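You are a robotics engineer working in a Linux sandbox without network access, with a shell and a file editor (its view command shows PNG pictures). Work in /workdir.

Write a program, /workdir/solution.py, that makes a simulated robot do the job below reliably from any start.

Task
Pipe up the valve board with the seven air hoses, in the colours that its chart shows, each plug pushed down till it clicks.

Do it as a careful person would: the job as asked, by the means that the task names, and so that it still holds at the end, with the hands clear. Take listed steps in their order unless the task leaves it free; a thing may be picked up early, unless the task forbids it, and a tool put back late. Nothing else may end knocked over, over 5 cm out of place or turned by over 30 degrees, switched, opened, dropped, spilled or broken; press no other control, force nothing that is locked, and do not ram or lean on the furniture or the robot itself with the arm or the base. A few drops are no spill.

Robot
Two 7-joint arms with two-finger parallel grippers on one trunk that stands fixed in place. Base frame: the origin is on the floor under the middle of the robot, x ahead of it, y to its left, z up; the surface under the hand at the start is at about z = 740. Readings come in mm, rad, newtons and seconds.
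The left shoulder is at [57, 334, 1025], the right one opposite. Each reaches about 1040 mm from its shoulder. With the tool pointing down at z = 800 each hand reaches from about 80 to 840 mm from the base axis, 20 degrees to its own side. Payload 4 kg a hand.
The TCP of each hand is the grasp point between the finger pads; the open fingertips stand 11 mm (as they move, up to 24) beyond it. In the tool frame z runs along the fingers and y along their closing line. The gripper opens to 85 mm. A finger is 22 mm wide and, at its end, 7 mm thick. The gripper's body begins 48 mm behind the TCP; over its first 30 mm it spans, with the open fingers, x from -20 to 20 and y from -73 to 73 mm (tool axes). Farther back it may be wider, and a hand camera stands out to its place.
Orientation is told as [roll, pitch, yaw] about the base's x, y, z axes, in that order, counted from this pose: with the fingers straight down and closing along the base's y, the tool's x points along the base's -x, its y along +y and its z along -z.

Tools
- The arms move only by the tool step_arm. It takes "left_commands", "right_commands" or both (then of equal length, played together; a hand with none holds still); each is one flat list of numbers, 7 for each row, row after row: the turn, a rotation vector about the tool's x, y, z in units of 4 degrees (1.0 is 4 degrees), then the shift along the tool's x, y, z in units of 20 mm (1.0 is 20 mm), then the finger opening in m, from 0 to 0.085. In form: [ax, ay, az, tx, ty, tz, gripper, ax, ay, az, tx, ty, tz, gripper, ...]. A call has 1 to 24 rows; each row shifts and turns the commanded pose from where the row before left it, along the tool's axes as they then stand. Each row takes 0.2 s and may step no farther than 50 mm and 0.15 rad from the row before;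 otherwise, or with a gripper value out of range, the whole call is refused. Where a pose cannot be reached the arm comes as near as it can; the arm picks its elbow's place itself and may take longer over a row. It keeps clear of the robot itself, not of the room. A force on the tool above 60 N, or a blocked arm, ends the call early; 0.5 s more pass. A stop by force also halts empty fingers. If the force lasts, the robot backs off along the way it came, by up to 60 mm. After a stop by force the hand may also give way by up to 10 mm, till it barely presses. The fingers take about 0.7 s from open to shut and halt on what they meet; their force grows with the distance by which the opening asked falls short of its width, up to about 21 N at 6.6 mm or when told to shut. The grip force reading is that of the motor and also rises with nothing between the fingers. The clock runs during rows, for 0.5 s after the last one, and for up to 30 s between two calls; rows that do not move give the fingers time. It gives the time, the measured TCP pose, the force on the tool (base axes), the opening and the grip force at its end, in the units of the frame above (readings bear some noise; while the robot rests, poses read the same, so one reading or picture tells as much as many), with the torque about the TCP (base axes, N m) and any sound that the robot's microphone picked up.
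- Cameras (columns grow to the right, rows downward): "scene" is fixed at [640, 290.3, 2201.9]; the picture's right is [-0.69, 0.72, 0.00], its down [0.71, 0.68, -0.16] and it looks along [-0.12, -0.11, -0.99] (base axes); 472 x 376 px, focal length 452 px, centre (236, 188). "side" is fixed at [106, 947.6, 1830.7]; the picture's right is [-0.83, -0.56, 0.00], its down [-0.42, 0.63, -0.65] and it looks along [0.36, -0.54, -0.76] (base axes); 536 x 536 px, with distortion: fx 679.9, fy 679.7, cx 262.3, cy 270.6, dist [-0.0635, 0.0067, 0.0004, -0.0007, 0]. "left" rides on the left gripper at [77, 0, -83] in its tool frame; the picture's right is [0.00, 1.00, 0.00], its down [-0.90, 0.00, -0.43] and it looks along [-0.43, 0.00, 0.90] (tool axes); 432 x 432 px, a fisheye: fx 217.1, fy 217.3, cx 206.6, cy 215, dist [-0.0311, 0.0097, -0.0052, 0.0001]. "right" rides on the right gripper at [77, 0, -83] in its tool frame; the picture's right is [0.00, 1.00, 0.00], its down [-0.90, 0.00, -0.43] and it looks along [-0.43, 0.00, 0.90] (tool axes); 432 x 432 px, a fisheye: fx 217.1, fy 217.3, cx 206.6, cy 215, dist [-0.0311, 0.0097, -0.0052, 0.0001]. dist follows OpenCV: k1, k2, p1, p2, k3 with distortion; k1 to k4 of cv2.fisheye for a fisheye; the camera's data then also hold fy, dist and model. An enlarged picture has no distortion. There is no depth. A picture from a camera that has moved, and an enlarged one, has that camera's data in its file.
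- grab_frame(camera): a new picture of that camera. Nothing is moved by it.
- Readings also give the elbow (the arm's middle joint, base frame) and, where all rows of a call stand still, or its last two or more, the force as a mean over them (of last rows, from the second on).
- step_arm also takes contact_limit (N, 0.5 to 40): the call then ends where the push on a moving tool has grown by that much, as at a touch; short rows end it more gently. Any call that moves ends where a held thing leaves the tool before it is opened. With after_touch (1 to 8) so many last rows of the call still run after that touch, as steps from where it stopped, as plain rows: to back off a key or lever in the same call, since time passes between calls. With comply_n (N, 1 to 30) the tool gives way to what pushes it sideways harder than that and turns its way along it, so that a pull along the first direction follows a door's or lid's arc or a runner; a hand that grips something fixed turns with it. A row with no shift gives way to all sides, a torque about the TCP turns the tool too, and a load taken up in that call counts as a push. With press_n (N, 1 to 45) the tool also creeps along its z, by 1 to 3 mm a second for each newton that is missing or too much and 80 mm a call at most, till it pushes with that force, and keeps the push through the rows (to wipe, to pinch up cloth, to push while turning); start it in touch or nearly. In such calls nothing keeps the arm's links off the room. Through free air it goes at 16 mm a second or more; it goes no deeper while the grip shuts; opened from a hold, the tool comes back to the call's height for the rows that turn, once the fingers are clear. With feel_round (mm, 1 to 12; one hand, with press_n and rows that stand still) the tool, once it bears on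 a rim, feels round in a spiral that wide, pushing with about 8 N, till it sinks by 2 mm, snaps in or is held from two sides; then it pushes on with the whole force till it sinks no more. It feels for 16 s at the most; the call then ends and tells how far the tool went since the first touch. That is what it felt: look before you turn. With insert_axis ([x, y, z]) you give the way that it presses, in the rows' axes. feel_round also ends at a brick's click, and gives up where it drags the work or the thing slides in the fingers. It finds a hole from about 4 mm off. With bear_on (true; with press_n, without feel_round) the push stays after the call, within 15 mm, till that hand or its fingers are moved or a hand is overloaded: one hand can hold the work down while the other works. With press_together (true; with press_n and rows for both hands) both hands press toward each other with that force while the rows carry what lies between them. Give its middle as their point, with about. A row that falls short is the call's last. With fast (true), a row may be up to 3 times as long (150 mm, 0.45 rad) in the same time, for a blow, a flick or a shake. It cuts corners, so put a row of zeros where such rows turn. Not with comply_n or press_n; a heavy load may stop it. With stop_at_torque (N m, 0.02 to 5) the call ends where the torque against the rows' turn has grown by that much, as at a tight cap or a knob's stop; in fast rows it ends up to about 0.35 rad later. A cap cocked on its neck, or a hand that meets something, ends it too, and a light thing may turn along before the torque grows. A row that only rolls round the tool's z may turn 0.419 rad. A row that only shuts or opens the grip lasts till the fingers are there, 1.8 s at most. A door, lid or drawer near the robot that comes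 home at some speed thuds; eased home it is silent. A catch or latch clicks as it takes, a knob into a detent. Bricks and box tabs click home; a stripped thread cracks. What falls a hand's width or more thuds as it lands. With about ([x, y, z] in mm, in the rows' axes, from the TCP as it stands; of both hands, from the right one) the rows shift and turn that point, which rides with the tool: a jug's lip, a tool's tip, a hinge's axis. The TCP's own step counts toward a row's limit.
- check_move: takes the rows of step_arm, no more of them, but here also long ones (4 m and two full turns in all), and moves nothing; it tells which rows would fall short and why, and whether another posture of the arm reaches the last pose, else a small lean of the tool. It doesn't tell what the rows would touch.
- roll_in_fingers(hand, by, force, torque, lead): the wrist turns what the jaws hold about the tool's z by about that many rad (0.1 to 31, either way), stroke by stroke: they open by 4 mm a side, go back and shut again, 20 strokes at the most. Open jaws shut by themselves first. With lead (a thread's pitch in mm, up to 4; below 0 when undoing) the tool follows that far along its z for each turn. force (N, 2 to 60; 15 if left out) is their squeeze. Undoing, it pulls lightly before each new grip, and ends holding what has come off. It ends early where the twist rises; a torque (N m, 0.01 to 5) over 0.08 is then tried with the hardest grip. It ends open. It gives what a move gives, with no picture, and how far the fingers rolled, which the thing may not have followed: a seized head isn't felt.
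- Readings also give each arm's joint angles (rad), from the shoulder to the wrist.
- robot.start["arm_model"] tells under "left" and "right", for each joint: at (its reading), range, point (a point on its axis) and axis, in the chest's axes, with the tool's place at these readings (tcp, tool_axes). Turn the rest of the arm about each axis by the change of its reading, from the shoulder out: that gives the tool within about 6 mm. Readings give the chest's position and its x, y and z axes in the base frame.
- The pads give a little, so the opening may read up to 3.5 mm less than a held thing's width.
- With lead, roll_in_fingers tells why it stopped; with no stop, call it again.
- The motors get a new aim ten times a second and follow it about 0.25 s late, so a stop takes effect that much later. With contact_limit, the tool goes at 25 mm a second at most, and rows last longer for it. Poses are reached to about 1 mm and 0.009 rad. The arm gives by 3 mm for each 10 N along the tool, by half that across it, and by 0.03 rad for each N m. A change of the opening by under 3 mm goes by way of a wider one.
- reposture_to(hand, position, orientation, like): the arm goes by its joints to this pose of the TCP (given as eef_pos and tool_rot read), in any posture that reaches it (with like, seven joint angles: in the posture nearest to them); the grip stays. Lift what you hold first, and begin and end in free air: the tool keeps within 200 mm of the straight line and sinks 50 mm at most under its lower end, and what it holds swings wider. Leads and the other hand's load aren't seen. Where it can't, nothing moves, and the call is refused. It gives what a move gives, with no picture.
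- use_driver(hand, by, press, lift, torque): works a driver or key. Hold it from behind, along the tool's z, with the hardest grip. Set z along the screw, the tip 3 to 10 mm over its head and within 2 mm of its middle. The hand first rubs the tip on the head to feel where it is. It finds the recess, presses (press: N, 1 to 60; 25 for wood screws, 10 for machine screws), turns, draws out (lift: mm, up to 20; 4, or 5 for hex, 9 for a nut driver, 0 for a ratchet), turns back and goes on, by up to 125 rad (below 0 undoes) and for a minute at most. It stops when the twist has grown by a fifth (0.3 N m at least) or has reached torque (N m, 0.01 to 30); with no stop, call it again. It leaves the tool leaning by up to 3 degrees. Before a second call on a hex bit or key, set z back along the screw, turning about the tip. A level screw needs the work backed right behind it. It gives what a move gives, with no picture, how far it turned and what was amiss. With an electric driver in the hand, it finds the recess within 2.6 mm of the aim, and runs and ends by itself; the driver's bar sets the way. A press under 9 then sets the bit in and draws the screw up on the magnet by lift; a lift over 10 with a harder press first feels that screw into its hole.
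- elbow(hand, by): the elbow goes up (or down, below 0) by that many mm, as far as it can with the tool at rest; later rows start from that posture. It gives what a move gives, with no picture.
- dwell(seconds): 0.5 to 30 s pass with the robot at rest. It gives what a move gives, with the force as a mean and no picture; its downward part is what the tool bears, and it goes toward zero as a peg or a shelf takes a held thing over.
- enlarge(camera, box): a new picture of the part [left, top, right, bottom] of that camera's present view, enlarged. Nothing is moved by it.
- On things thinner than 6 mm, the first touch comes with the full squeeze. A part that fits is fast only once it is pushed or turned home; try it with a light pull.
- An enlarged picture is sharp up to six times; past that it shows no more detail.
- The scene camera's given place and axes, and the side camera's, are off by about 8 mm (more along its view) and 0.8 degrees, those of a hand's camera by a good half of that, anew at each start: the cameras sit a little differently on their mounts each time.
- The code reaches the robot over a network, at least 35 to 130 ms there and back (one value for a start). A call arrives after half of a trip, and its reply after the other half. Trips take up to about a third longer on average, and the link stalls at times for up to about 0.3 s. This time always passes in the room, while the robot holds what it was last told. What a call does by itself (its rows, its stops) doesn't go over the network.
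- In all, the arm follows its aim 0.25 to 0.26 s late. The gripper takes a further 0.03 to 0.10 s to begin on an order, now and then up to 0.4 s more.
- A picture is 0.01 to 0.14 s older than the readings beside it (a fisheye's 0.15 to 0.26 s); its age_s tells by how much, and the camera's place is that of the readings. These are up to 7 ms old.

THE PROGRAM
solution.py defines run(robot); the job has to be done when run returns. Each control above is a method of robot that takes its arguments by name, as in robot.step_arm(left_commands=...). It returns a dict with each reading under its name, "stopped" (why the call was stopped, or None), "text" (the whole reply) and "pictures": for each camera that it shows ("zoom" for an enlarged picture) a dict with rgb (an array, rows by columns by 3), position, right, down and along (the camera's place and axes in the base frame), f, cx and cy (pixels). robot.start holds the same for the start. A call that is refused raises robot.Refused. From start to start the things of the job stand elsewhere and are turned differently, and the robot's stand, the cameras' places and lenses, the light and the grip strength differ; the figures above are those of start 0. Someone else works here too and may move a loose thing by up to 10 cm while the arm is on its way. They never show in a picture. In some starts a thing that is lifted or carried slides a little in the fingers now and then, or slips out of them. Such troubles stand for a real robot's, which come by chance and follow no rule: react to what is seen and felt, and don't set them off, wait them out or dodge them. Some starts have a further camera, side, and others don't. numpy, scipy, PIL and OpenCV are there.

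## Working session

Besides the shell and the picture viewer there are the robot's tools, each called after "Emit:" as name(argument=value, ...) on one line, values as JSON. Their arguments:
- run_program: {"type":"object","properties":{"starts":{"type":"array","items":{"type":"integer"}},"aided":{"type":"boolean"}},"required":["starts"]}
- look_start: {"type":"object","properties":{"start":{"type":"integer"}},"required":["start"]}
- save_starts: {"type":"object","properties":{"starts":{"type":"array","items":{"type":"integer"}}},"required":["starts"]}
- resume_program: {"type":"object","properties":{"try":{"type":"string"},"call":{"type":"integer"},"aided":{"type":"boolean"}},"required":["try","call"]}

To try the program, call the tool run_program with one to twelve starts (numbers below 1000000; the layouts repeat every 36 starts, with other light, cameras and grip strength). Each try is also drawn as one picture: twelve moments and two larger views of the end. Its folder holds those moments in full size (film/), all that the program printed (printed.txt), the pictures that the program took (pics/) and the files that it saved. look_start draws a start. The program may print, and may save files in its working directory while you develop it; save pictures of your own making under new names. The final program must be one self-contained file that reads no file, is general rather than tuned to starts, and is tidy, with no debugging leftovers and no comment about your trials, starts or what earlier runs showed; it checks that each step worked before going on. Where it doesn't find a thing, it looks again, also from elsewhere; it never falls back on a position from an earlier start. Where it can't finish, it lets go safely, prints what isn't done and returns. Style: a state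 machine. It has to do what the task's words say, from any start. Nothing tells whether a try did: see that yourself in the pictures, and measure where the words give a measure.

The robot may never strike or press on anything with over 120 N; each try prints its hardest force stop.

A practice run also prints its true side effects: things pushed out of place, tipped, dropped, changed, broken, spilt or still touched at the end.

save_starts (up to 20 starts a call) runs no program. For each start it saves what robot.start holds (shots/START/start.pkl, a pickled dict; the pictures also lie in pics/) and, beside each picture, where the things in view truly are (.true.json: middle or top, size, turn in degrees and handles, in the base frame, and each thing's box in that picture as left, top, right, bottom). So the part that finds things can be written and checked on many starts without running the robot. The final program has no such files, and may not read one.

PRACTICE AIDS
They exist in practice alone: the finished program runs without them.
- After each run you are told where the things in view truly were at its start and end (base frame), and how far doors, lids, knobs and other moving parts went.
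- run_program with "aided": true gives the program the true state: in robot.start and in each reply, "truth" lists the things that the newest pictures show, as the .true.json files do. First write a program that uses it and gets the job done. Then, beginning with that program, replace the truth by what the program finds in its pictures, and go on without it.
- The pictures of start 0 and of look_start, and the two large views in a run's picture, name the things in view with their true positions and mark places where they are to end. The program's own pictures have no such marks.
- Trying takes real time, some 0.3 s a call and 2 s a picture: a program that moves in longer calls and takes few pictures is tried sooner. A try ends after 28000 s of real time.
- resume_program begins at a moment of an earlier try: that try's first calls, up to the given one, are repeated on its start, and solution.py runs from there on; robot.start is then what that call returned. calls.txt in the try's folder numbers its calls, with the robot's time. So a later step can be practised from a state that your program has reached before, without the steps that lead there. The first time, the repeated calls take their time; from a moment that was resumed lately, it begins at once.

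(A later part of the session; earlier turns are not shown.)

```bash
cd /workdir && cat src/f_job.py
```

```text
TRAVEL_Z = 960.0


class Job:
    """The state machine: each state is a method that returns the next one."""

    def __init__(self, robot):
        self.robot = robot
        self.arms = Arms(robot)
        self.board = self.planner = None
        self.seated = set()
        self.colour = self.ports = self.valve_hand = self.yaws = None
        self.held = {}  # for each hand that holds a plug: where the plug is in its tool frame
        self.fit = []  # the hands whose grasp is fit for pushing in, in the order of their taking
        self.hand = self.plug = self.grasp = self.roll = self.seen_from = self.taking_yaw = None
        self.shunned, self.missed = {}, []
        self.troubles = 0

    def run(self):
        state = self.locate_board
        while state:
            self.note("state", state.__name__)
            try:
                state = state()
            except Trouble as trouble:
                self.note("TROUBLE", trouble)
                state = self.recover

    def note(self, *words):
        pass

    # Helpers

    def rest_pose(self, hand):
        q = pose(self.board.to_base([-120, SIDE[hand] * 330, TRAVEL_Z]), 0, SIDE[hand] * 90)
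        return self.arms.drawn_in(hand, q)

    def follow(self, speed=230.0, then=(), **ways):
        """Follows waypoints through free air, with the elbows set for them and for poses that come after."""
        for hand, way in ways.items():
            self.arms.prepare(hand, [*way, *then], self.board.origin[1] + WALL_Y)
        self.arms.go(speed, **ways)

    def travel(self, height=TRAVEL_Z, speed=230.0, then=(), **targets):
        self.follow(speed, then, **{hand: self.arms.route(hand, q, height) for hand, q in targets.items()})

    def rest(self, *hands):
        away = {hand: self.rest_pose(hand) for hand in hands if length(self.arms.aim[hand] - self.rest_pose(hand)) > 5}
        if away:
            self.travel(**away)

    def anchor(self):
        """The port that already holds one end of the hose in work, or None."""
        return next((self.board.port(port) for port in self.ports.values() if port in self.seated), None)

    def survey(self, hand):
        """A picture of the table at one hand's side, and the loose plugs of the wanted colour in it."""
        self.rest(hand)
        view = self.arms.look(hand)
        self.planner.note_chart(view, SIDE[hand])

        def hidden(grid):
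            x, y, _ = np.moveaxis(self.board.to_board(grid), 2, 0)
            behind = x > np.where(np.abs(y) < 200, 50, self.planner.chart_edge[SIDE[hand]])
            return self.board.covers(grid) | behind | (np.abs(y) > 600) | ~view.past_fingers(grid)

        middle = self.board.to_base([-130, SIDE[hand] * 320, 0])[:2]
        plugs = find_plugs(view, self.colour, middle - 280, middle + 280, hidden=hidden)
        self.note("survey", hand, self.planner.chart_edge, plugs)
        return view, plugs

    def clutter(self, view, plug, grasp):
        """The share of the table under the fingers of a grasp that other plugs and hoses cover."""
        along, across = np.meshgrid(np.arange(-12, 12.1, 1.5), np.r_[-19:-9:1.5, 10:20:1.5])
        level = unit(plug.axis * [1, 1, 0])
        spots = plug.nose - np.sign(grasp.slant) * grasp.nose[0] * level + along[..., None] * level + across[..., None] * np.cross(UP, level)
        tints = [view.sample(likeness(view.rgb, colour), view.project(spots)) for colour in COLOURS]
        return float(np.mean((np.max(tints, axis=0) > 0.25) & ~self.board.covers(spots)))

    def check_holding(self):
        for hand in self.held:
            if not 6 < self.arms.opening(hand) < 15:
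                raise Trouble("the %s hand has no plug in its fingers" % hand)

    def close_on(self, hand, plug):
        self.arms.set_grip(hand, 0)
        self.held[hand] = plug.to_tool(self.arms.measured(hand)).centred()
        self.check_holding()

    def open(self, hand, opening):
        self.arms.set_grip(hand, opening)
        self.held.pop(hand, None)
        self.fit = [other for other in self.fit if other != hand]

    def over_port(self, hand, height, behind=0.0):
        """The pose that holds a hand's plug over its port, or some way short of it."""
        yaw = self.yaws[hand]
        return upright_pose(self.held[hand], self.board.port(self.ports[hand]) + height * UP - behind * heading(yaw), yaw)

    def in_hand(self, hand):
        self.arms.look(hand, self.arms.point(hand, self.held[hand].middle))
        self.note("in hand", hand, self.held[hand])

    # States

    def locate_board(self):
        arms = self.arms
        self.board, match = find_board([View(self.robot.start["pictures"][hand], arms.measured(hand)[:3]) for hand in HANDS])
        self.planner = Planner(arms, self.board)
        self.planner.seated = self.seated
        for hand in HANDS:
            angles = arms.joints(hand)
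            if min(angles[1], angles[3], angles[5]) < 0 or abs(angles[2]) > 2 or abs(angles[4]) > 2:
                arms.reposture(hand, np.r_[arms.aim[hand][:5], SIDE[hand] * 60])
        self.rest(*HANDS)
        return self.calibrate

    def calibrate(self):
        arms, boards = self.arms, []
        for hand in HANDS:
            side, sightings = SIDE[hand], []
            for place, pitch, yaw in (((-170, 50, 930), 0, 170), ((-100, 0, 880), 50, 90), ((-40, 30, 920), -20, 40)):
                q = arms.drawn_in(hand, pose(self.board.to_base(np.multiply(place, (1, side, 1))), pitch, side * yaw))
                q[5] += arms.bearing(hand, q) if pitch < 0 else 0
                self.travel(height=920, **{hand: arms.drawn_in(hand, q)})
                view = arms.look(hand)
                holes = {port: find_hole(view, self.board.port(port), 15) for port in PORTS}
                sightings += [(view, port, pixel) for port, pixel in holes.items() if pixel is not None]
            board, arms.mount[hand], error = fit_board_and_mount(sightings, self.board)
            self.note("calibration", hand, len(sightings), board.origin, board.yaw, arms.mount[hand][0], error)
            boards.append(np.r_[board.origin[:2], board.yaw, board.origin[2]])
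            self.rest(hand)
        self.board = self.planner.board = Board(*np.mean(boards, axis=0))
        return self.next_line

    def next_line(self):
        line = next((line for line in CHART if not self.seated >= set(line[:2])), None)
        if line is None:
            return self.finish
        valve, other, self.colour, self.valve_hand = line
        self.ports = {self.valve_hand: valve, OTHER[self.valve_hand]: other}
        self.troubles = 0
        self.yaws = self.planner.best_insertion(self.ports, self.shunned)
        self.note("line", self.ports, self.yaws)
        return self.decide

    def decide(self):
        """Chooses the next step from what the hands hold and what is plugged in."""
        if self.seated >= set(self.ports.values()):
            return self.next_line
        if not self.held:
            return self.find_plug
        if len(self.held) == 1:
            return self.hang
        return self.bring_to_ports if self.fit == [OTHER[self.valve_hand], self.valve_hand] else self.let_hang

    def find_plug(self):
        for hand in (self.valve_hand, OTHER[self.valve_hand]):
            view, plugs = self.survey(hand)
            options = []
            for plug in plugs:
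                cost, roll = self.planner.best_grasp(hand, plug, BY_BODY)
                cost += 300 * self.clutter(view, plug, BY_BODY) + 50 * max(0.7 - plug.score, 0)
                cost += sum(100 for place in self.missed if length(place - plug.middle) < 15)
                options.append((cost, plug, roll))
            cost, self.plug, self.roll = min(options, key=lambda option: option[0], default=(np.inf, None, 0))
            if cost < np.inf:
                self.hand, self.grasp, self.seen_from = hand, BY_BODY, view.position
                self.note("way", round(cost), self.plug, hand, self.roll)
                return self.pick
        raise Trouble("no %s plug found" % self.colour)

    def pick(self):
        arms, hand, plug = self.arms, self.hand, self.plug
        planned = self.planner.grasp_pose(hand, plug, self.grasp, self.roll)

        def grasp_pose():
            q = self.planner.grasp_pose(hand, plug, self.grasp, self.roll)
            return np.r_[q[:5], q[5] + 360 * np.round((planned[5] - q[5]) / 360)]

        self.missed.append(plug.middle)
        aside = unit(np.cross(UP, plug.axis))
        aside *= np.sign(aside @ (arms.shoulder[hand] - plug.nose))
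        arms.grip[hand] = 21.0 if self.grasp.slant > 0 else 18.0
        self.travel(height=920, then=[planned], **{hand: arms.drawn_in(hand, shifted(planned, 85 * UP + 65 * aside))})
        views = [arms.look(hand, plug.middle, 60)]
        sight = (self.seen_from - plug.middle) / (self.seen_from - plug.middle)[2]
        guesses = [plug.dipped(dip).shifted(sight * rise) for rise, dip in ((0, 0), (4, 15), (10, 0), (14, 20), (25, 30))]
        plug = best_fit(views, guesses, spread=(20, 20, 5), lean=0.1)
        self.note("first look", plug)
        if plug.score < 0.5:
            raise Trouble("the plug is not where it lay")
        arms.go(**{hand: [shifted(grasp_pose(), 60 * UP), shifted(grasp_pose(), 30 * UP)]})
        views.append(arms.look(hand, plug.middle))
        plug = fit_plug(views, plug)
        self.note("second look", plug)
        if plug.score < 0.4:
            raise Trouble("the two looks at the plug disagree")
        if plug.gap(self.board) < 4:
            sight = views[-1].position - plug.nose
            plug = plug.shifted(-plug.gap(self.board) * sight / sight[2])
        arms.go(100, **{hand: shifted(grasp_pose(), 14 * UP)})
        arms.settle(hand, shifted(grasp_pose(), 14 * UP))
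        arms.move(options={"contact_limit": 6}, **{hand: grasp_pose()})
        self.note("down", grasp_pose(), arms.measured(hand) - grasp_pose(), arms.force(hand), bool(arms.reading["stopped"]))
        self.close_on(hand, plug)
        arms.go(120, **{hand: arms.drawn_in(hand, shifted(arms.aim[hand], 50 * UP))})
        self.check_holding()
        self.missed.pop()
        return self.decide

    def hang_plan(self, holder):
        """Where a hand is to hold its plug up; the other's yaw is such that the hose will end up untwisted."""
        yaws = {hand: yaw for hand, yaw in self.yaws.items() if hand != holder or hand in self.fit}
        raised, self.taking_yaw = self.planner.best_hang(holder, self.held[holder], yaws, self.arms.aim[holder][:3])
        self.note("hang", holder, raised, self.taking_yaw)
        return raised

    def hang(self):
        """Lifts the held plug till the other one hangs free."""
        arms, (holder,) = self.arms, self.held
        raised = self.hang_plan(holder)
        start = arms.aim[holder]
        way = start + np.linspace(0, 1, 9)[1:, None] * (raised - start)
        way[:, :2] = start[:2]
        self.rest(OTHER[holder])
        self.follow(180, **{holder: [arms.drawn_in(holder, q) for q in way] + [raised]})
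        self.check_holding()
        return self.take

    def let_hang(self):
        """The hand that took its plug last goes up, and the other brings its own under it and lets go."""
        arms, holder = self.arms, self.fit[-1]
        giver = OTHER[holder]
        raised = self.hang_plan(holder)
        below = dangling(self.held[holder], raised)
        end = pose(below.nose + 60 * UP - 70 * heading(self.taking_yaw), -30, self.taking_yaw, self.held[giver].nose)
        share = np.linspace(0, 1, 9)[1:, None]
        ways = {hand: arms.aim[hand] + share * (q - arms.aim[hand]) for hand, q in ((holder, raised), (giver, end))}
        bulge = np.sin(np.pi * share)
        ways[holder][:, 2:3] += 0 * bulge
        ways[giver][:, :3] += 190 * bulge * unit([0.3, SIDE[giver], 0])
        ways[giver][:, 4] = np.clip(ways[giver][:, 4], -30, 30)
        ways[giver] = np.array([arms.drawn_in(giver, q) for q in ways[giver]])
        self.note("gaps", np.array([hands_gap(a, b) for a, b in zip(*ways.values())]), np.linalg.norm((ways[giver] - ways[holder])[:, :3], axis=1))
        self.follow(180, **ways)
        self.check_holding()
        self.open(giver, 40)
        return self.take

    def take(self):
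        """The free hand looks at the hanging plug from two sides and takes it in the slanted grasp."""
        arms, (holder,), yaw = self.arms, self.held, self.taking_yaw
        taker, plug = OTHER[holder], dangling(self.held[holder], arms.measured(holder))
        ready = drawn_back(taking_pose(plug, yaw), 70)
        ready = shifted(ready, -25 * heading(yaw))
        aside = heading(yaw + 90) * np.sign(heading(yaw + 90) @ (arms.shoulder[taker] - plug.nose))
        arms.grip[taker] = 40.0
        views = []
        for q in (shifted(ready, 80 * aside), ready):
            self.travel(then=[taking_pose(plug, yaw)], **{taker: arms.drawn_in(taker, q)})
            self.robot.dwell(seconds=0.5)
            views.append(arms.look(taker, plug.middle, 80))
        self.check_holding()
        self.note("expected", plug)
        plug = find_hanging(views, plug)
        self.note("taker sees", plug)
        if plug.score < 0.4:
            raise Trouble("no plug is seen to hang from the hose")
        arms.grip[taker] = 30.0
        arms.go(90, **{taker: [drawn_back(taking_pose(plug, yaw), 40), taking_pose(plug, yaw)]})
        arms.settle(taker, taking_pose(plug, yaw))
        near = fit_plug([arms.look(taker, plug.middle)], plug, spread=(5, 5, 0.1), lean=0.01)
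        self.note("taker sees", near)
        self.close_on(taker, plug)
        self.fit.append(taker)
        self.in_hand(taker)
        return self.decide

    def bring_to_ports(self):
        arms = self.arms
        ways = {}
        for hand in HANDS:
            start, end = arms.aim[hand], self.over_port(hand, 17, 40)
            ways[hand] = [np.r_[start[:2], 1000, start[3:]], np.r_[drawn_back(end, 70)[:2], 990, end[3:]], drawn_back(end, 70), end]
        side = self.valve_hand
        ways[side][0][:3] -= 110 * heading(arms.aim[side][5])
        ways = {hand: np.array([arms.drawn_in(hand, q) for q in way]) for hand, way in ways.items()}
        self.note("gaps", np.array([hands_gap(a, b) for a, b in zip(*ways.values())]), np.linalg.norm((ways["left"] - ways["right"])[:, :3], axis=1))
        self.follow(160, **ways)
        self.check_holding()
        arms.go(60, **{hand: self.over_port(hand, 17) for hand in HANDS})
        for hand in HANDS:
            self.in_hand(hand)
        return self.insert

    def insert(self):
        arms = self.arms
        for hand in HANDS:
            port = self.board.port(self.ports[hand])
            arms.settle(hand, self.over_port(hand, 17))
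            arms.move(options={"contact_limit": 4}, **{hand: self.over_port(hand, 4)})
            self.note("entered", self.ports[hand], self.held[hand].from_tool(arms.measured(hand)).nose - port, arms.force(hand), bool(arms.reading["stopped"]))
        for hand in HANDS:
            port = self.board.port(self.ports[hand])
            inward = unit((arms.shoulder[hand] - port) * [1, 1, 0])
            arms.move(options={"contact_limit": 24}, **{hand: shifted(self.over_port(hand, -16), 5 * inward)})
            self.note("pushed", self.ports[hand], self.held[hand].from_tool(arms.measured(hand)).nose - port, arms.heard, arms.force(hand))
            if "snap" not in arms.heard:
                arms.look(hand, port)
                raise Trouble("the plug did not click into " + self.ports[hand])
            self.seated.add(self.ports[hand])
            arms.go(**{hand: self.over_port(hand, 0)})
        return self.release

    def release(self):
        arms = self.arms
        for hand in HANDS:
            self.open(hand, 24)
        arms.go(120, **{hand: [drawn_back(arms.aim[hand], 35), shifted(drawn_back(arms.aim[hand], 70), -30 * heading(arms.aim[hand][5]))]
                        for hand in HANDS})
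        for hand in (self.valve_hand, OTHER[self.valve_hand]):
            self.rest(hand)
        self.robot.grab_frame(camera="scene")
        return self.decide

    def recover(self):
        arms = self.arms
        self.troubles += 1
        if self.troubles > 3 or any(arms.opening(hand) > 5 for hand in self.held):
            return self.finish
        for hand in HANDS:
            self.open(hand, 25)
        self.rest(*HANDS)
        return self.decide

    def finish(self):
        missing = [port for line in CHART for port in line[:2] if port not in self.seated]
        print("Not plugged in: " + ", ".join(missing) if missing else "All seven hoses are plugged in.")
        return None


def run(robot):
    Job(robot).run()
```

```bash
cd /workdir && cat dev/fake.py dev/lib.py dev/hooks.py dev/n.sh dev/ed.py dev/pics.py
```

```text
# kinematic dry run of the whole job with made-up perception: reports reach/joint/wall/gap problems
from lib import *
import sys
Plug.__repr__=lambda p:'<%s az%.0f>'%(p.nose.round(),azimuth(p.axis))
B=pickle.load(open('/workdir/dev/boards.pkl','rb'))
class R:
    def __init__(s,st):
        s.start=shot(st); s.k={h:Linkage(s.start,h) for h in HANDS}; s.j={h:np.array(s.start[h+'_joint angles']) for h in HANDS}
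        s.q={h:np.r_[s.start[h+'_eef_pos'],np.degrees(s.start[h+'_tool_rot'])] for h in HANDS}; s.t=0; s.bad={}; s.tag=''
    def read(s):
        r={'stopped':None,'text':'heard: snap','pictures':{}}
        for h in HANDS: r.update({h+'_eef_pos':s.q[h][:3],h+'_tool_rot':np.radians(s.q[h][3:]),h+'_joint angles':s.j[h],h+'_opening':12.,h+'_wrist_force':np.zeros(3)})
        return r
    def flag(s,what,v): s.bad[(s.tag,what)]=max(s.bad.get((s.tag,what),0),round(v))
    def step_arm(s,**k):
        rows={h:np.reshape(k[h+'_commands'],(-1,7)) for h in HANDS if h+'_commands' in k}
        for i in range(len(next(iter(rows.values())))):
            for h,r in rows.items():
                A=tool_axes(s.q[h][3:]); p=s.q[h][:3]+A@r[i,3:6]*20; A=A@turn(r[i,:3]*4*DEG)
                assert length(r[i,3:6])*20<=50 and length(r[i,:3])*4*DEG<=.15,(s.tag,r[i])
                s.q[h]=np.r_[p,Rotation.from_matrix(A*[-1,1,-1]).as_euler('xyz',degrees=True)]; s.j[h]=s.k[h].follow(s.j[h],s.q[h])
                P=s.k[h].placed(s.j[h])[0]; L=s.k[h].limits; over=np.maximum(L[:,0]-s.j[h],s.j[h]-L[:,1])
                if over.max()>0: s.flag(h[0]+'j%d'%(over.argmax()+1),over.max()/DEG)
                if length(P[7]-p)>3: s.flag(h[0]+'reach',length(P[7]-p))
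                if P[3,1]<s.job.board.origin[1]+WALL_Y+85: s.flag('wall',s.job.board.origin[1]+WALL_Y+85-P[3,1])
                if s.job.planner.room(s.q[h])<0: s.flag(h[0]+'room',-s.job.planner.room(s.q[h]))
            g=hands_gap(*s.q.values())
            if g<15: s.flag('hands',15-g)
            a,b=[np.vstack([np.linspace(P[1],P[3],8),np.linspace(P[3],P[5],8),np.linspace(P[5],P[5]+.6*(P[7]-P[5]),5)]) for P in (s.k[h].placed(s.j[h])[0] for h in HANDS)]
            g=np.linalg.norm(a[:,None]-b,axis=2).min()
            if g<125: s.flag('arms',125-g)
            J=s.job
            if len(J.held)==2:
                e=[J.held[h].from_tool(s.q[h]).at(-60) for h in HANDS]
                if length(e[0]-e[1])>300: s.flag('taut',length(e[0]-e[1]))
            if len(J.held)==1 and J.arms.grip[OTHER[next(iter(J.held))]]>0 and s.tag.endswith('take'):
                h=next(iter(J.held)); d=dangling(J.held[h],s.q[h]); line=d.nose+UP*np.arange(40,300,10)[:,None]
                g=(np.linalg.norm(line[:,None]-hand_balls(s.q[OTHER[h]])[2:],axis=2)-HAND_BALLS[2:,3]).min()
                if g<0: s.flag('hose',-g)
            s.t+=.2
        s.t+=.6; return s.read()
    def reposture_to(s,hand,position,orientation,like):
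        s.q[hand]=np.r_[position,np.degrees(orientation)]; s.j[hand]=np.array(like); s.t+=1.5; s.nrep=getattr(s,'nrep',0)+1
        for _ in range(5): s.j[hand]=s.k[hand].follow(s.j[hand],s.q[hand])
        return s.read()
    def dwell(s,**k): return s.read()
    grab_frame=dwell
class V: position=np.array([0,0,1000.])
def same(views,p,**k):
    p=p[0] if isinstance(p,list) else p
    return Plug(p.colour,p.nose,p.axis,1.0)
fit_plug=best_fit=find_hanging=same
def true_plugs(st):
    H={}
    for f in glob.glob('/workdir/shots/%d/pics/*.true.json'%st):
        T=json.load(open(f)); T=T if isinstance(T,list) else T.get('things',T)
        for t in T:
            if 'hose plug' in t['name']:
                a=heading(t['yaw']+90); a*=-np.sign(a[1]*(t['centre'][1]-B[st][1])); H[tuple(t['centre'])]=Plug(t['name'].split()[0],t['centre']+11.5*a,a,1)
    return list(H.values())
def dry(st,verbose=False):
    r=R(st); j=r.job=Job(r); P=true_plugs(st); j.arms.look=lambda *a,**k:V; j.clutter=lambda *a:0
    def survey(h):
        j.rest(h); j.planner.chart_edge={1:130,-1:130}
        return V,[p for p in P if p.colour==j.colour and SIDE[h]*(p.nose[1]-B[st][1])>0]
    j.survey=survey; j.calibrate=j.next_line; globals()['find_board']=lambda v:(Board(*B[st]),1)
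    def note(*w):
        if w[0]=='state':
            r.tag=(j.ports[j.valve_hand] if j.ports else '')+' '+w[1]
            if w[1]=='pick':
                near=sorted([p for p in P if p.colour==j.colour],key=lambda p:length(p.nose-j.plug.nose))[:2]
                if len(near)>1 and length(near[1].nose-j.plug.nose)>60: near=near[:1]
                for p in near: P.remove(p)
        elif w[0]=='TROUBLE' or verbose and w[0] in verbose: print('  ',r.tag,*w)
    j.note=note; t=time.time(); j.run(); print(st,np.round(B[st][:2]),'t%.0f cpu%.0f rep%d'%(r.t,time.time()-t,getattr(r,'nrep',0)),'; '.join('%s %s %d'%(*k,v) for k,v in r.bad.items())[:700])
if __name__=='__main__':
    np.set_printoptions(precision=0)
    for st in sys.argv[1].split(','): dry(int(st),sys.argv[2:])
import glob,pickle,json,time
_src=''.join(open(f).read() for f in sorted(glob.glob('/workdir/src/[a-y]_*.py')))
open('/tmp/lib_all.py','w').write(_src)
exec(compile(_src,'/tmp/lib_all.py','exec'),globals())
def shot(i): return pickle.load(open('/workdir/shots/%d/start.pkl'%i,'rb'))
def tile(ims,n,name='/workdir/v/m.png'):
    ims=list(ims)
    while len(ims)%n: ims.append(np.zeros_like(ims[0]))
    cv2.imwrite(name,np.vstack([np.hstack(ims[i:i+n]) for i in range(0,len(ims),n)])[...,::-1])
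np.set_printoptions(linewidth=200,suppress=True,precision=2)
def views_of(path):
    log=pickle.load(open(path,'rb')); out=[]; last=log[0][2]
    for n,k,r in log:
        if 'left_eef_pos' in r: last=r
        if n in('grab_frame','enlarge') and k['camera'] in HANDS:
            v=View(list(r['pictures'].values())[0],last[k['camera']+'_eef_pos']); v.hand=k['camera']; v.truth=r.get('truth'); v.reading=last; out.append(v)
    return out
def draw(v,plugs,scale=1,im=None):
    im=cv2.resize(v.rgb,None,fx=scale,fy=scale,interpolation=cv2.INTER_CUBIC) if im is None else im
    for p in plugs:
        for u in v.project(body_outline(p,v.position)[0])*scale: cv2.circle(im,(int(u[0]),int(u[1])),1 if scale*v.f>500 else 0,(0,255,0),-1)
        u=v.project(p.at(12))*scale; cv2.circle(im,(int(u[0]),int(u[1])),2,(255,255,0),-1)
    return im


import pickle as _pk, time as _tm, traceback as _tb
np.set_printoptions(linewidth=200,suppress=True,precision=1)
class Logged:
    def __init__(s,robot):
        s._r=robot; s.start=robot.start; s.Refused=robot.Refused; s.log=[('start',{},robot.start)]; s.t0=_tm.time(); s.f=open('notes.txt','w'); s.clock=0; s.truth=None; s.npic=0
    def __getattr__(s,name):
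        def f(**k):
            r=getattr(s._r,name)(**k); s.log.append((name,k,r)); s.clock=r.get('clock',s.clock); s.truth=r.get('truth',s.truth)
            for l in r['text'].split('\n'):
                if 'heard' in l or 'out of reach' in l or 'first touch' in l: s.write('   >>',l[:260])
            if r['stopped'] and 'as much as was asked' not in r['stopped']: s.write('   STOP',r['stopped'][:200])
            for h in HANDS:
                if h+'_wrist_force' in r and length(r[h+'_wrist_force'])>6: s.write('   force',h,r[h+'_wrist_force'])
            return r
        return f
    def write(s,*w): print('%3d %5.1f %4.0f'%(len(s.log)-1,s.clock,_tm.time()-s.t0),*w,file=s.f,flush=True)
    def save(s): _pk.dump(s.log,open('log.pkl','wb'))
Plug.__repr__=lambda p:'<%s %s az%.0f dip%.0f sl%.0f s%.2f%s>'%(p.colour,p.nose,azimuth(p.axis),p.dip,p.slant,p.score,' M' if p.mate else '') if length(p.nose)<100 else '<%s %s az%.0f dip%.0f s%.2f%s>'%(p.colour,p.nose,azimuth(p.axis),p.dip,p.score,' M' if p.mate else '')
def _note(self,*w):
    R=self.robot; extra=[]
    if w[0] in('in hand','second look','taker sees') and R.truth:
        p=w[-1]; h=w[1] if w[0]=='in hand' else None
        if h: p=p.from_tool(self.arms.measured(h))
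        T=[t for t in R.truth if t['name']==p.colour+' hose plug']
        if T:
            t=min(T,key=lambda t:length(t['centre']-p.at(-11.5))); d=t['centre']-p.at(-11.5)
            if h: d=d@tool_axes(self.arms.measured(h)[3:])
            if length(d)<40: extra=['| T-e',d,'tilt %d/%d'%(t['tilt'],round(90-p.dip))]
    R.write(*[round(x,2) if isinstance(x,float) else x for x in w],*extra)
    if w[0]=='state': R.states.append((len(R.log)-1,w[1],_pk.dumps(_enc(self))))
Job.note=_note
Arms.note=lambda s,*w:s.robot.write(*w)
def _enc(o):
    if isinstance(o,(Job,Arms,Planner,Board,Plug)):
        return {'__c':type(o).__name__,'d':{k:_enc(v) for k,v in o.__dict__.items() if k not in('robot','mate','reading','linkage') and not callable(v) and not (isinstance(o,Planner) and k in('arms','board'))}}
    if isinstance(o,dict): return {k:_enc(v) for k,v in o.items()}
    if isinstance(o,(list,tuple)): return type(o)(_enc(v) for v in o)
    return o
def _dec(o):
    if isinstance(o,dict) and '__c' in o:
        x=object.__new__(globals()[o['__c']]); x.mate=None; x.curl=0; x.__dict__.update({k:_dec(v) for k,v in o['d'].items()}); return x
    if isinstance(o,dict): return {k:_dec(v) for k,v in o.items()}
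    if isinstance(o,(list,tuple)): return type(o)(_dec(v) for v in o)
    return o
RESUME=None
#RESUME
def run(robot):
    robot=Logged(robot); robot.states=[]
    try:
        if RESUME:
            import base64
            name,blob,start=_pk.loads(base64.b64decode(RESUME)); real=robot.start; robot.start=start; job=Job(robot)
            old=_dec(_pk.loads(blob)); job.arms.__dict__.update(old.arms.__dict__); old.arms=job.arms
            job.planner=Planner(job.arms,old.board); job.planner.__dict__.update(old.planner.__dict__); old.planner=job.planner; job.planner.seated=old.seated
            job.__dict__.update(old.__dict__); job.arms.reading=real if 'left_eef_pos' in real else robot.dwell(seconds=0.5)
            job.locate_board=getattr(job,name); job.run()
        else: Job(robot).run()
    except Exception: robot.write(_tb.format_exc()); print('CRASH',_tb.format_exc()[-300:])
    finally: robot.save(); _pk.dump(robot.states,open('states.pkl','wb'))
#!/bin/bash
# n.sh run [pattern]: compact notes
grep -v " state \|survey\|calibration\| down \|first look\|over port\|heard: snap$\|   force" /workdir/runs/$1/notes.txt | grep -E "${2:-.}" | sed -E 's/ +/ /g; s/^ ?([0-9]+) [0-9.]+ [0-9]+/\1/' | cut -c1-${W:-150}
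def sub(f,a,b,n=1):
    f='/workdir/src/'+f; t=open(f).read(); assert a in t,(f,a); open(f,'w').write(t.replace(a,b,n))
def between(f,a,b,new):
    f='/workdir/src/'+f; t=open(f).read(); i=t.index(a); j=t.index(b,i) if b else len(t); open(f,'w').write(t[:i]+new+t[j:])
# pics.py size cols run:lo-hi ... : all pictures in those call ranges
import pickle,cv2,numpy as np,sys
size,c=int(sys.argv[1]),int(sys.argv[2]); ims=[]
for a in sys.argv[3:]:
    run,rs=a.split(':'); log=pickle.load(open('/workdir/runs/%s/log.pkl'%run,'rb'))
    for r in rs.split(','):
        lo,hi=(list(map(int,r.split('-')))*2)[:2]
        for n in range(lo,min(hi+1,len(log))):
            if log[n][2]['pictures']:
                im=cv2.resize(list(log[n][2]['pictures'].values())[0]['rgb'],(size,size),interpolation=cv2.INTER_AREA).copy(); cv2.putText(im,run[9:]+':'+str(n),(4,16),0,0.6,(255,255,0),2); ims.append(im)
c=min(c,len(ims))
while len(ims)%c: ims.append(np.zeros_like(ims[0]))
cv2.imwrite('/workdir/v/m.png',np.vstack([np.hstack(ims[i:i+c]) for i in range(0,len(ims),c)])[...,::-1])
```

```bash
cd /workdir && cat src/b_board.py; ls runs | tail -8; cat dev/x1.py; cd dev && sed -i 's/^fit_plug=best_fit=find_hanging=same/import lib\nlib.fit_plug=lib.best_fit=lib.find_hanging=same/; s/globals()\[.find_board.\]=/lib.find_board=/' fake.py && time python3 fake.py 13,0 line hang gaps
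```

```text
def find_board(views):
    """Rough place of the board, a light plate on a dark table with a blue block, and how well it matches."""
    cell = 4.0
    grid = level_grid((100, -700), (1200, 700), PLATE_Z, cell)
    light, blue, count = (np.zeros(grid.shape[:2], np.float32) for _ in range(3))
    for view in views:
        pixels = view.project(grid)
        seen = view.shows(pixels)
        grey = view.sample(view.rgb, pixels).min(axis=2).astype(np.float32)
        light += seen * np.clip((grey - 125) / 30, -1, 1)
        rgb = view.sample(view.rgb, view.project(grid + UP * 30)).astype(np.float32)
        blue += seen * np.clip((rgb[..., 2] - rgb[..., 0] - 20) / 30, 0, 1)
        count += seen
    light, blue = light / np.maximum(count, 1), blue / np.maximum(count, 1)
    half = 80
    spots = level_grid((-half * cell,) * 2, ((half + 1) * cell,) * 2, 0, cell)
    best = (-np.inf, None)
    for yaw in np.arange(-30, 30.1, 2):
        x, y, _ = np.moveaxis(Board(0, 0, yaw).to_board(spots), 2, 0)
        depth = np.minimum(x - PLATE[0], np.minimum(y - PLATE[2], PLATE[3] - y))
        rim = (np.sign(depth) * (np.abs(depth) < 24) * (x < -20)).astype(np.float32)
        block = (np.hypot(x - PORTS["AIR"][0], y - PORTS["AIR"][1]) < 22).astype(np.float32)
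        score = (cv2.filter2D(light, -1, rim / np.abs(rim).sum(), borderType=cv2.BORDER_CONSTANT)
                 + 0.3 * cv2.filter2D(blue, -1, block / block.sum(), borderType=cv2.BORDER_CONSTANT))
        i, j = np.unravel_index(score.argmax(), score.shape)
        if score[i, j] > best[0]:
            best = (float(score[i, j]), Board(*grid[i, j, :2], yaw))
    return best[1], best[0]


def find_hole(view, guess, reach):
    """The pixel of a port's dark hole within reach (mm) of a guessed place, or None."""
    cell = 0.25
    half = reach + 8
    grid = level_grid(guess[:2] - half, guess[:2] + half, guess[2], cell)
    pixels = view.project(grid)
    if not view.shows(view.project(guess), 15):
        return None
    grey = view.sample(view.rgb, pixels).astype(np.float32).mean(axis=2)
    radius = np.hypot(*np.mgrid[-28:29, -28:29]) * cell
    match = cv2.matchTemplate(grey, np.clip(radius - HOLE_R, -0.5, 0.5).astype(np.float32), cv2.TM_CCOEFF_NORMED,
                              mask=(radius < 7).astype(np.float32))
    match = np.nan_to_num(match, posinf=0)
    i, j = np.unravel_index(match.argmax(), match.shape)
    if match[i, j] < 0.75:
        return None
    centre = grid[i + 28, j + 28]
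    spokes = np.array([heading(a) for a in range(0, 360, 10)])
    steps = np.arange(2.5, 5.55, 0.1)
    whole = view.rgb.astype(np.float32).mean(axis=2)
    for _ in range(2):
        profile = view.sample(whole, view.project(centre + spokes[:, None] * steps[:, None]))
        rise = np.maximum(np.diff(profile, axis=1), 0) ** 2 + 1e-6
        rim = rise @ (steps[:-1] + 0.05) / rise.sum(axis=1)
        design = np.c_[spokes[:, :2], np.ones(len(spokes))]
        fit = np.linalg.lstsq(design, rim, rcond=None)[0]
        centre = centre + np.r_[fit[:2], 0]
    if np.std(rim - design @ fit) > 0.15 or abs(fit[2] - HOLE_R) > 0.5:
        return None
    return view.project(centre)


def fit_board_and_mount(sightings, board):
    """The board's place and the camera's mount that best explain (view, port, pixel) sightings of one hand."""
    def unpack(x):
        return Board(*x[:4]), (CAMERA_AT + x[4:7], turn(x[7:10]) @ CAMERA_AXES)

    def errors(x):
        fitted, mount = unpack(x)
        misses = [(view.mounted(mount).project(fitted.port(name)) - pixel) * 2000 / view.f
                  for view, name, pixel in sightings]
        return np.r_[np.ravel(misses), x[3] / 0.1, x[4:7] / 5, x[7:10] / 0.01]

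    start = np.r_[board.origin[:2], board.yaw, np.zeros(7)]
    fit = least_squares(errors, start, loss="soft_l1", x_scale=np.r_[np.ones(7), np.full(3, 0.005)])
    return (*unpack(fit.x), float(np.median(np.abs(fit.fun))))
014_start13
015_start0
015_start13
015_start7
016_start0
016_start13
016_start7
017_start7

def _x(self):
    arms=self.arms; R=self.robot
    def rep(tag):
        v=arms.look('right'); q=arms.measured('left')
        R.write(tag,q,arms.force('left'),[(t['centre'],t['tilt'],t['yaw']) for t in R.truth if t['name']=='blue hose plug' and t['centre'][1]>0 and t['centre'][0]>490])
    self.travel(right=pose([480,-60,960],75,-100))
    q=arms.aim['left'].copy()
    for z in (900,1000,1100,1200):
        q[2]=z; q[0]=600; arms.go(120,left=q.copy()); R.dwell(seconds=1); rep('lift')
    rep('again')
    q=pose([560,330,1170],20,90); arms.go(120,left=q); R.dwell(seconds=1); rep('p20')
    q=pose([540,330,1130],-30,90); arms.go(120,left=q); R.dwell(seconds=1); rep('p-30')
    q=pose([540,330,1130],-30,0); arms.go(120,left=q); R.dwell(seconds=1); rep('y0')
    R.grab_frame(camera='scene')
Job.insert=_x
    next_line line {'left': '2A', 'right': 'RAM OUT'} {'left': np.float64(270.0), 'right': np.float64(0.0)}
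   2A hang hang left [ 538.  285. 1237.    0.   35.  142.] 25.0
   2A let_hang hang right [ 454. -181. 1169.    0.  -30.    0.] 270.0
   2A let_hang gaps [129. 150. 164. 173. 159. 134. 114. 119.] [304. 264. 246. 236. 226. 218. 227. 266.]
   2A bring_to_ports gaps [ 82. 128. 126.  91.] [131. 184. 184. 152.]
   2A next_line line {'right': '2B', 'left': 'RAM BACK'} {'right': np.float64(-270.0), 'left': np.float64(40.0)}
   2B hang hang right [ 530. -150. 1237.    0.   35. -126.] 15.0
   2B let_hang hang left [ 467.  275. 1169.    0.  -30.   40.] -270.0
   2B let_hang gaps [ 94.  88. 108. 111. 106.  84.  79.  75.] [300. 252. 227. 211. 198. 190. 207. 257.]
   2B bring_to_ports gaps [ 31. 221. 221. 191.] [ 95. 291. 291. 261.]
   2B next_line line {'left': '1B', 'right': 'SLIDE BACK'} {'left': np.float64(270.0), 'right': np.float64(0.0)}
   1B find_plug TROUBLE no white plug found
   1B find_plug TROUBLE no white plug found
   1B find_plug TROUBLE no white plug found
   1B find_plug TROUBLE no white plug found
Not plugged in: 1B, SLIDE BACK, 3A, CLAMP OUT, 1A, SLIDE OUT, 3B, CLAMP BACK, P, AIR
13 [648.  64.] t119 cpu2 rep0 2A insert lroom 7; 2A insert rroom 7; 2A release lroom 7; 2A release rroom 7; 2B insert lroom 7; 2B insert rroom 7; 2B release lroom 7; 2B release rroom 7
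    next_line line {'left': '2A', 'right': 'RAM OUT'} {'left': np.float64(270.0), 'right': np.float64(0.0)}
   2A hang hang left [ 560. -151. 1241.    0.   55.  102.] -25.0
   2A let_hang hang right [ 502. -133. 1169.    0.  -30.    0.] 270.0
   2A let_hang gaps [ 81.  97. 118. 132. 130. 112. 107. 119.] [304. 260. 240. 231. 221. 214. 225. 266.]
   2A bring_to_ports gaps [ 82. 128. 126.  91.] [131. 184. 184. 152.]
   2A next_line line {'right': '2B', 'left': 'RAM BACK'} {'right': np.float64(-280.0), 'left': np.float64(30.0)}
   2B hang hang right [ 536. -100. 1237.    0.   35. -121.] 30.0
   2B let_hang hang left [ 503. -138. 1169.    0.  -30.    5.] -305.0
   2B let_hang gaps [ 77.  70. 101. 114. 113.  94.  83.  75.] [298. 250. 225. 212. 199. 193. 209. 257.]
   2B bring_to_ports gaps [ 31. 221. 221. 191.] [ 95. 291. 291. 262.]
   2B next_line line {'left': '1B', 'right': 'SLIDE BACK'} {'left': np.float64(270.0), 'right': np.float64(0.0)}
   1B find_plug TROUBLE no white plug found
   1B find_plug TROUBLE no white plug found
   1B find_plug TROUBLE no white plug found
   1B find_plug TROUBLE no white plug found
Not plugged in: 1B, SLIDE BACK, 3A, CLAMP OUT, 1A, SLIDE OUT, 3B, CLAMP BACK, P, AIR
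0 [696. 112.] t123 cpu2 rep0 2A hang hands 18; 2A take hands 69; 2A take hose 14; 2A take arms 15; 2A insert lroom 7; 2A insert rroom 7; 2A release lroom 7; 2A release rroom 7; 2B insert lroom 8; 2B insert rroom 8; 2B release lroom 8; 2B release rroom 8
real	0m4.770s
user	0m4.525s
sys	0m0.158s
```

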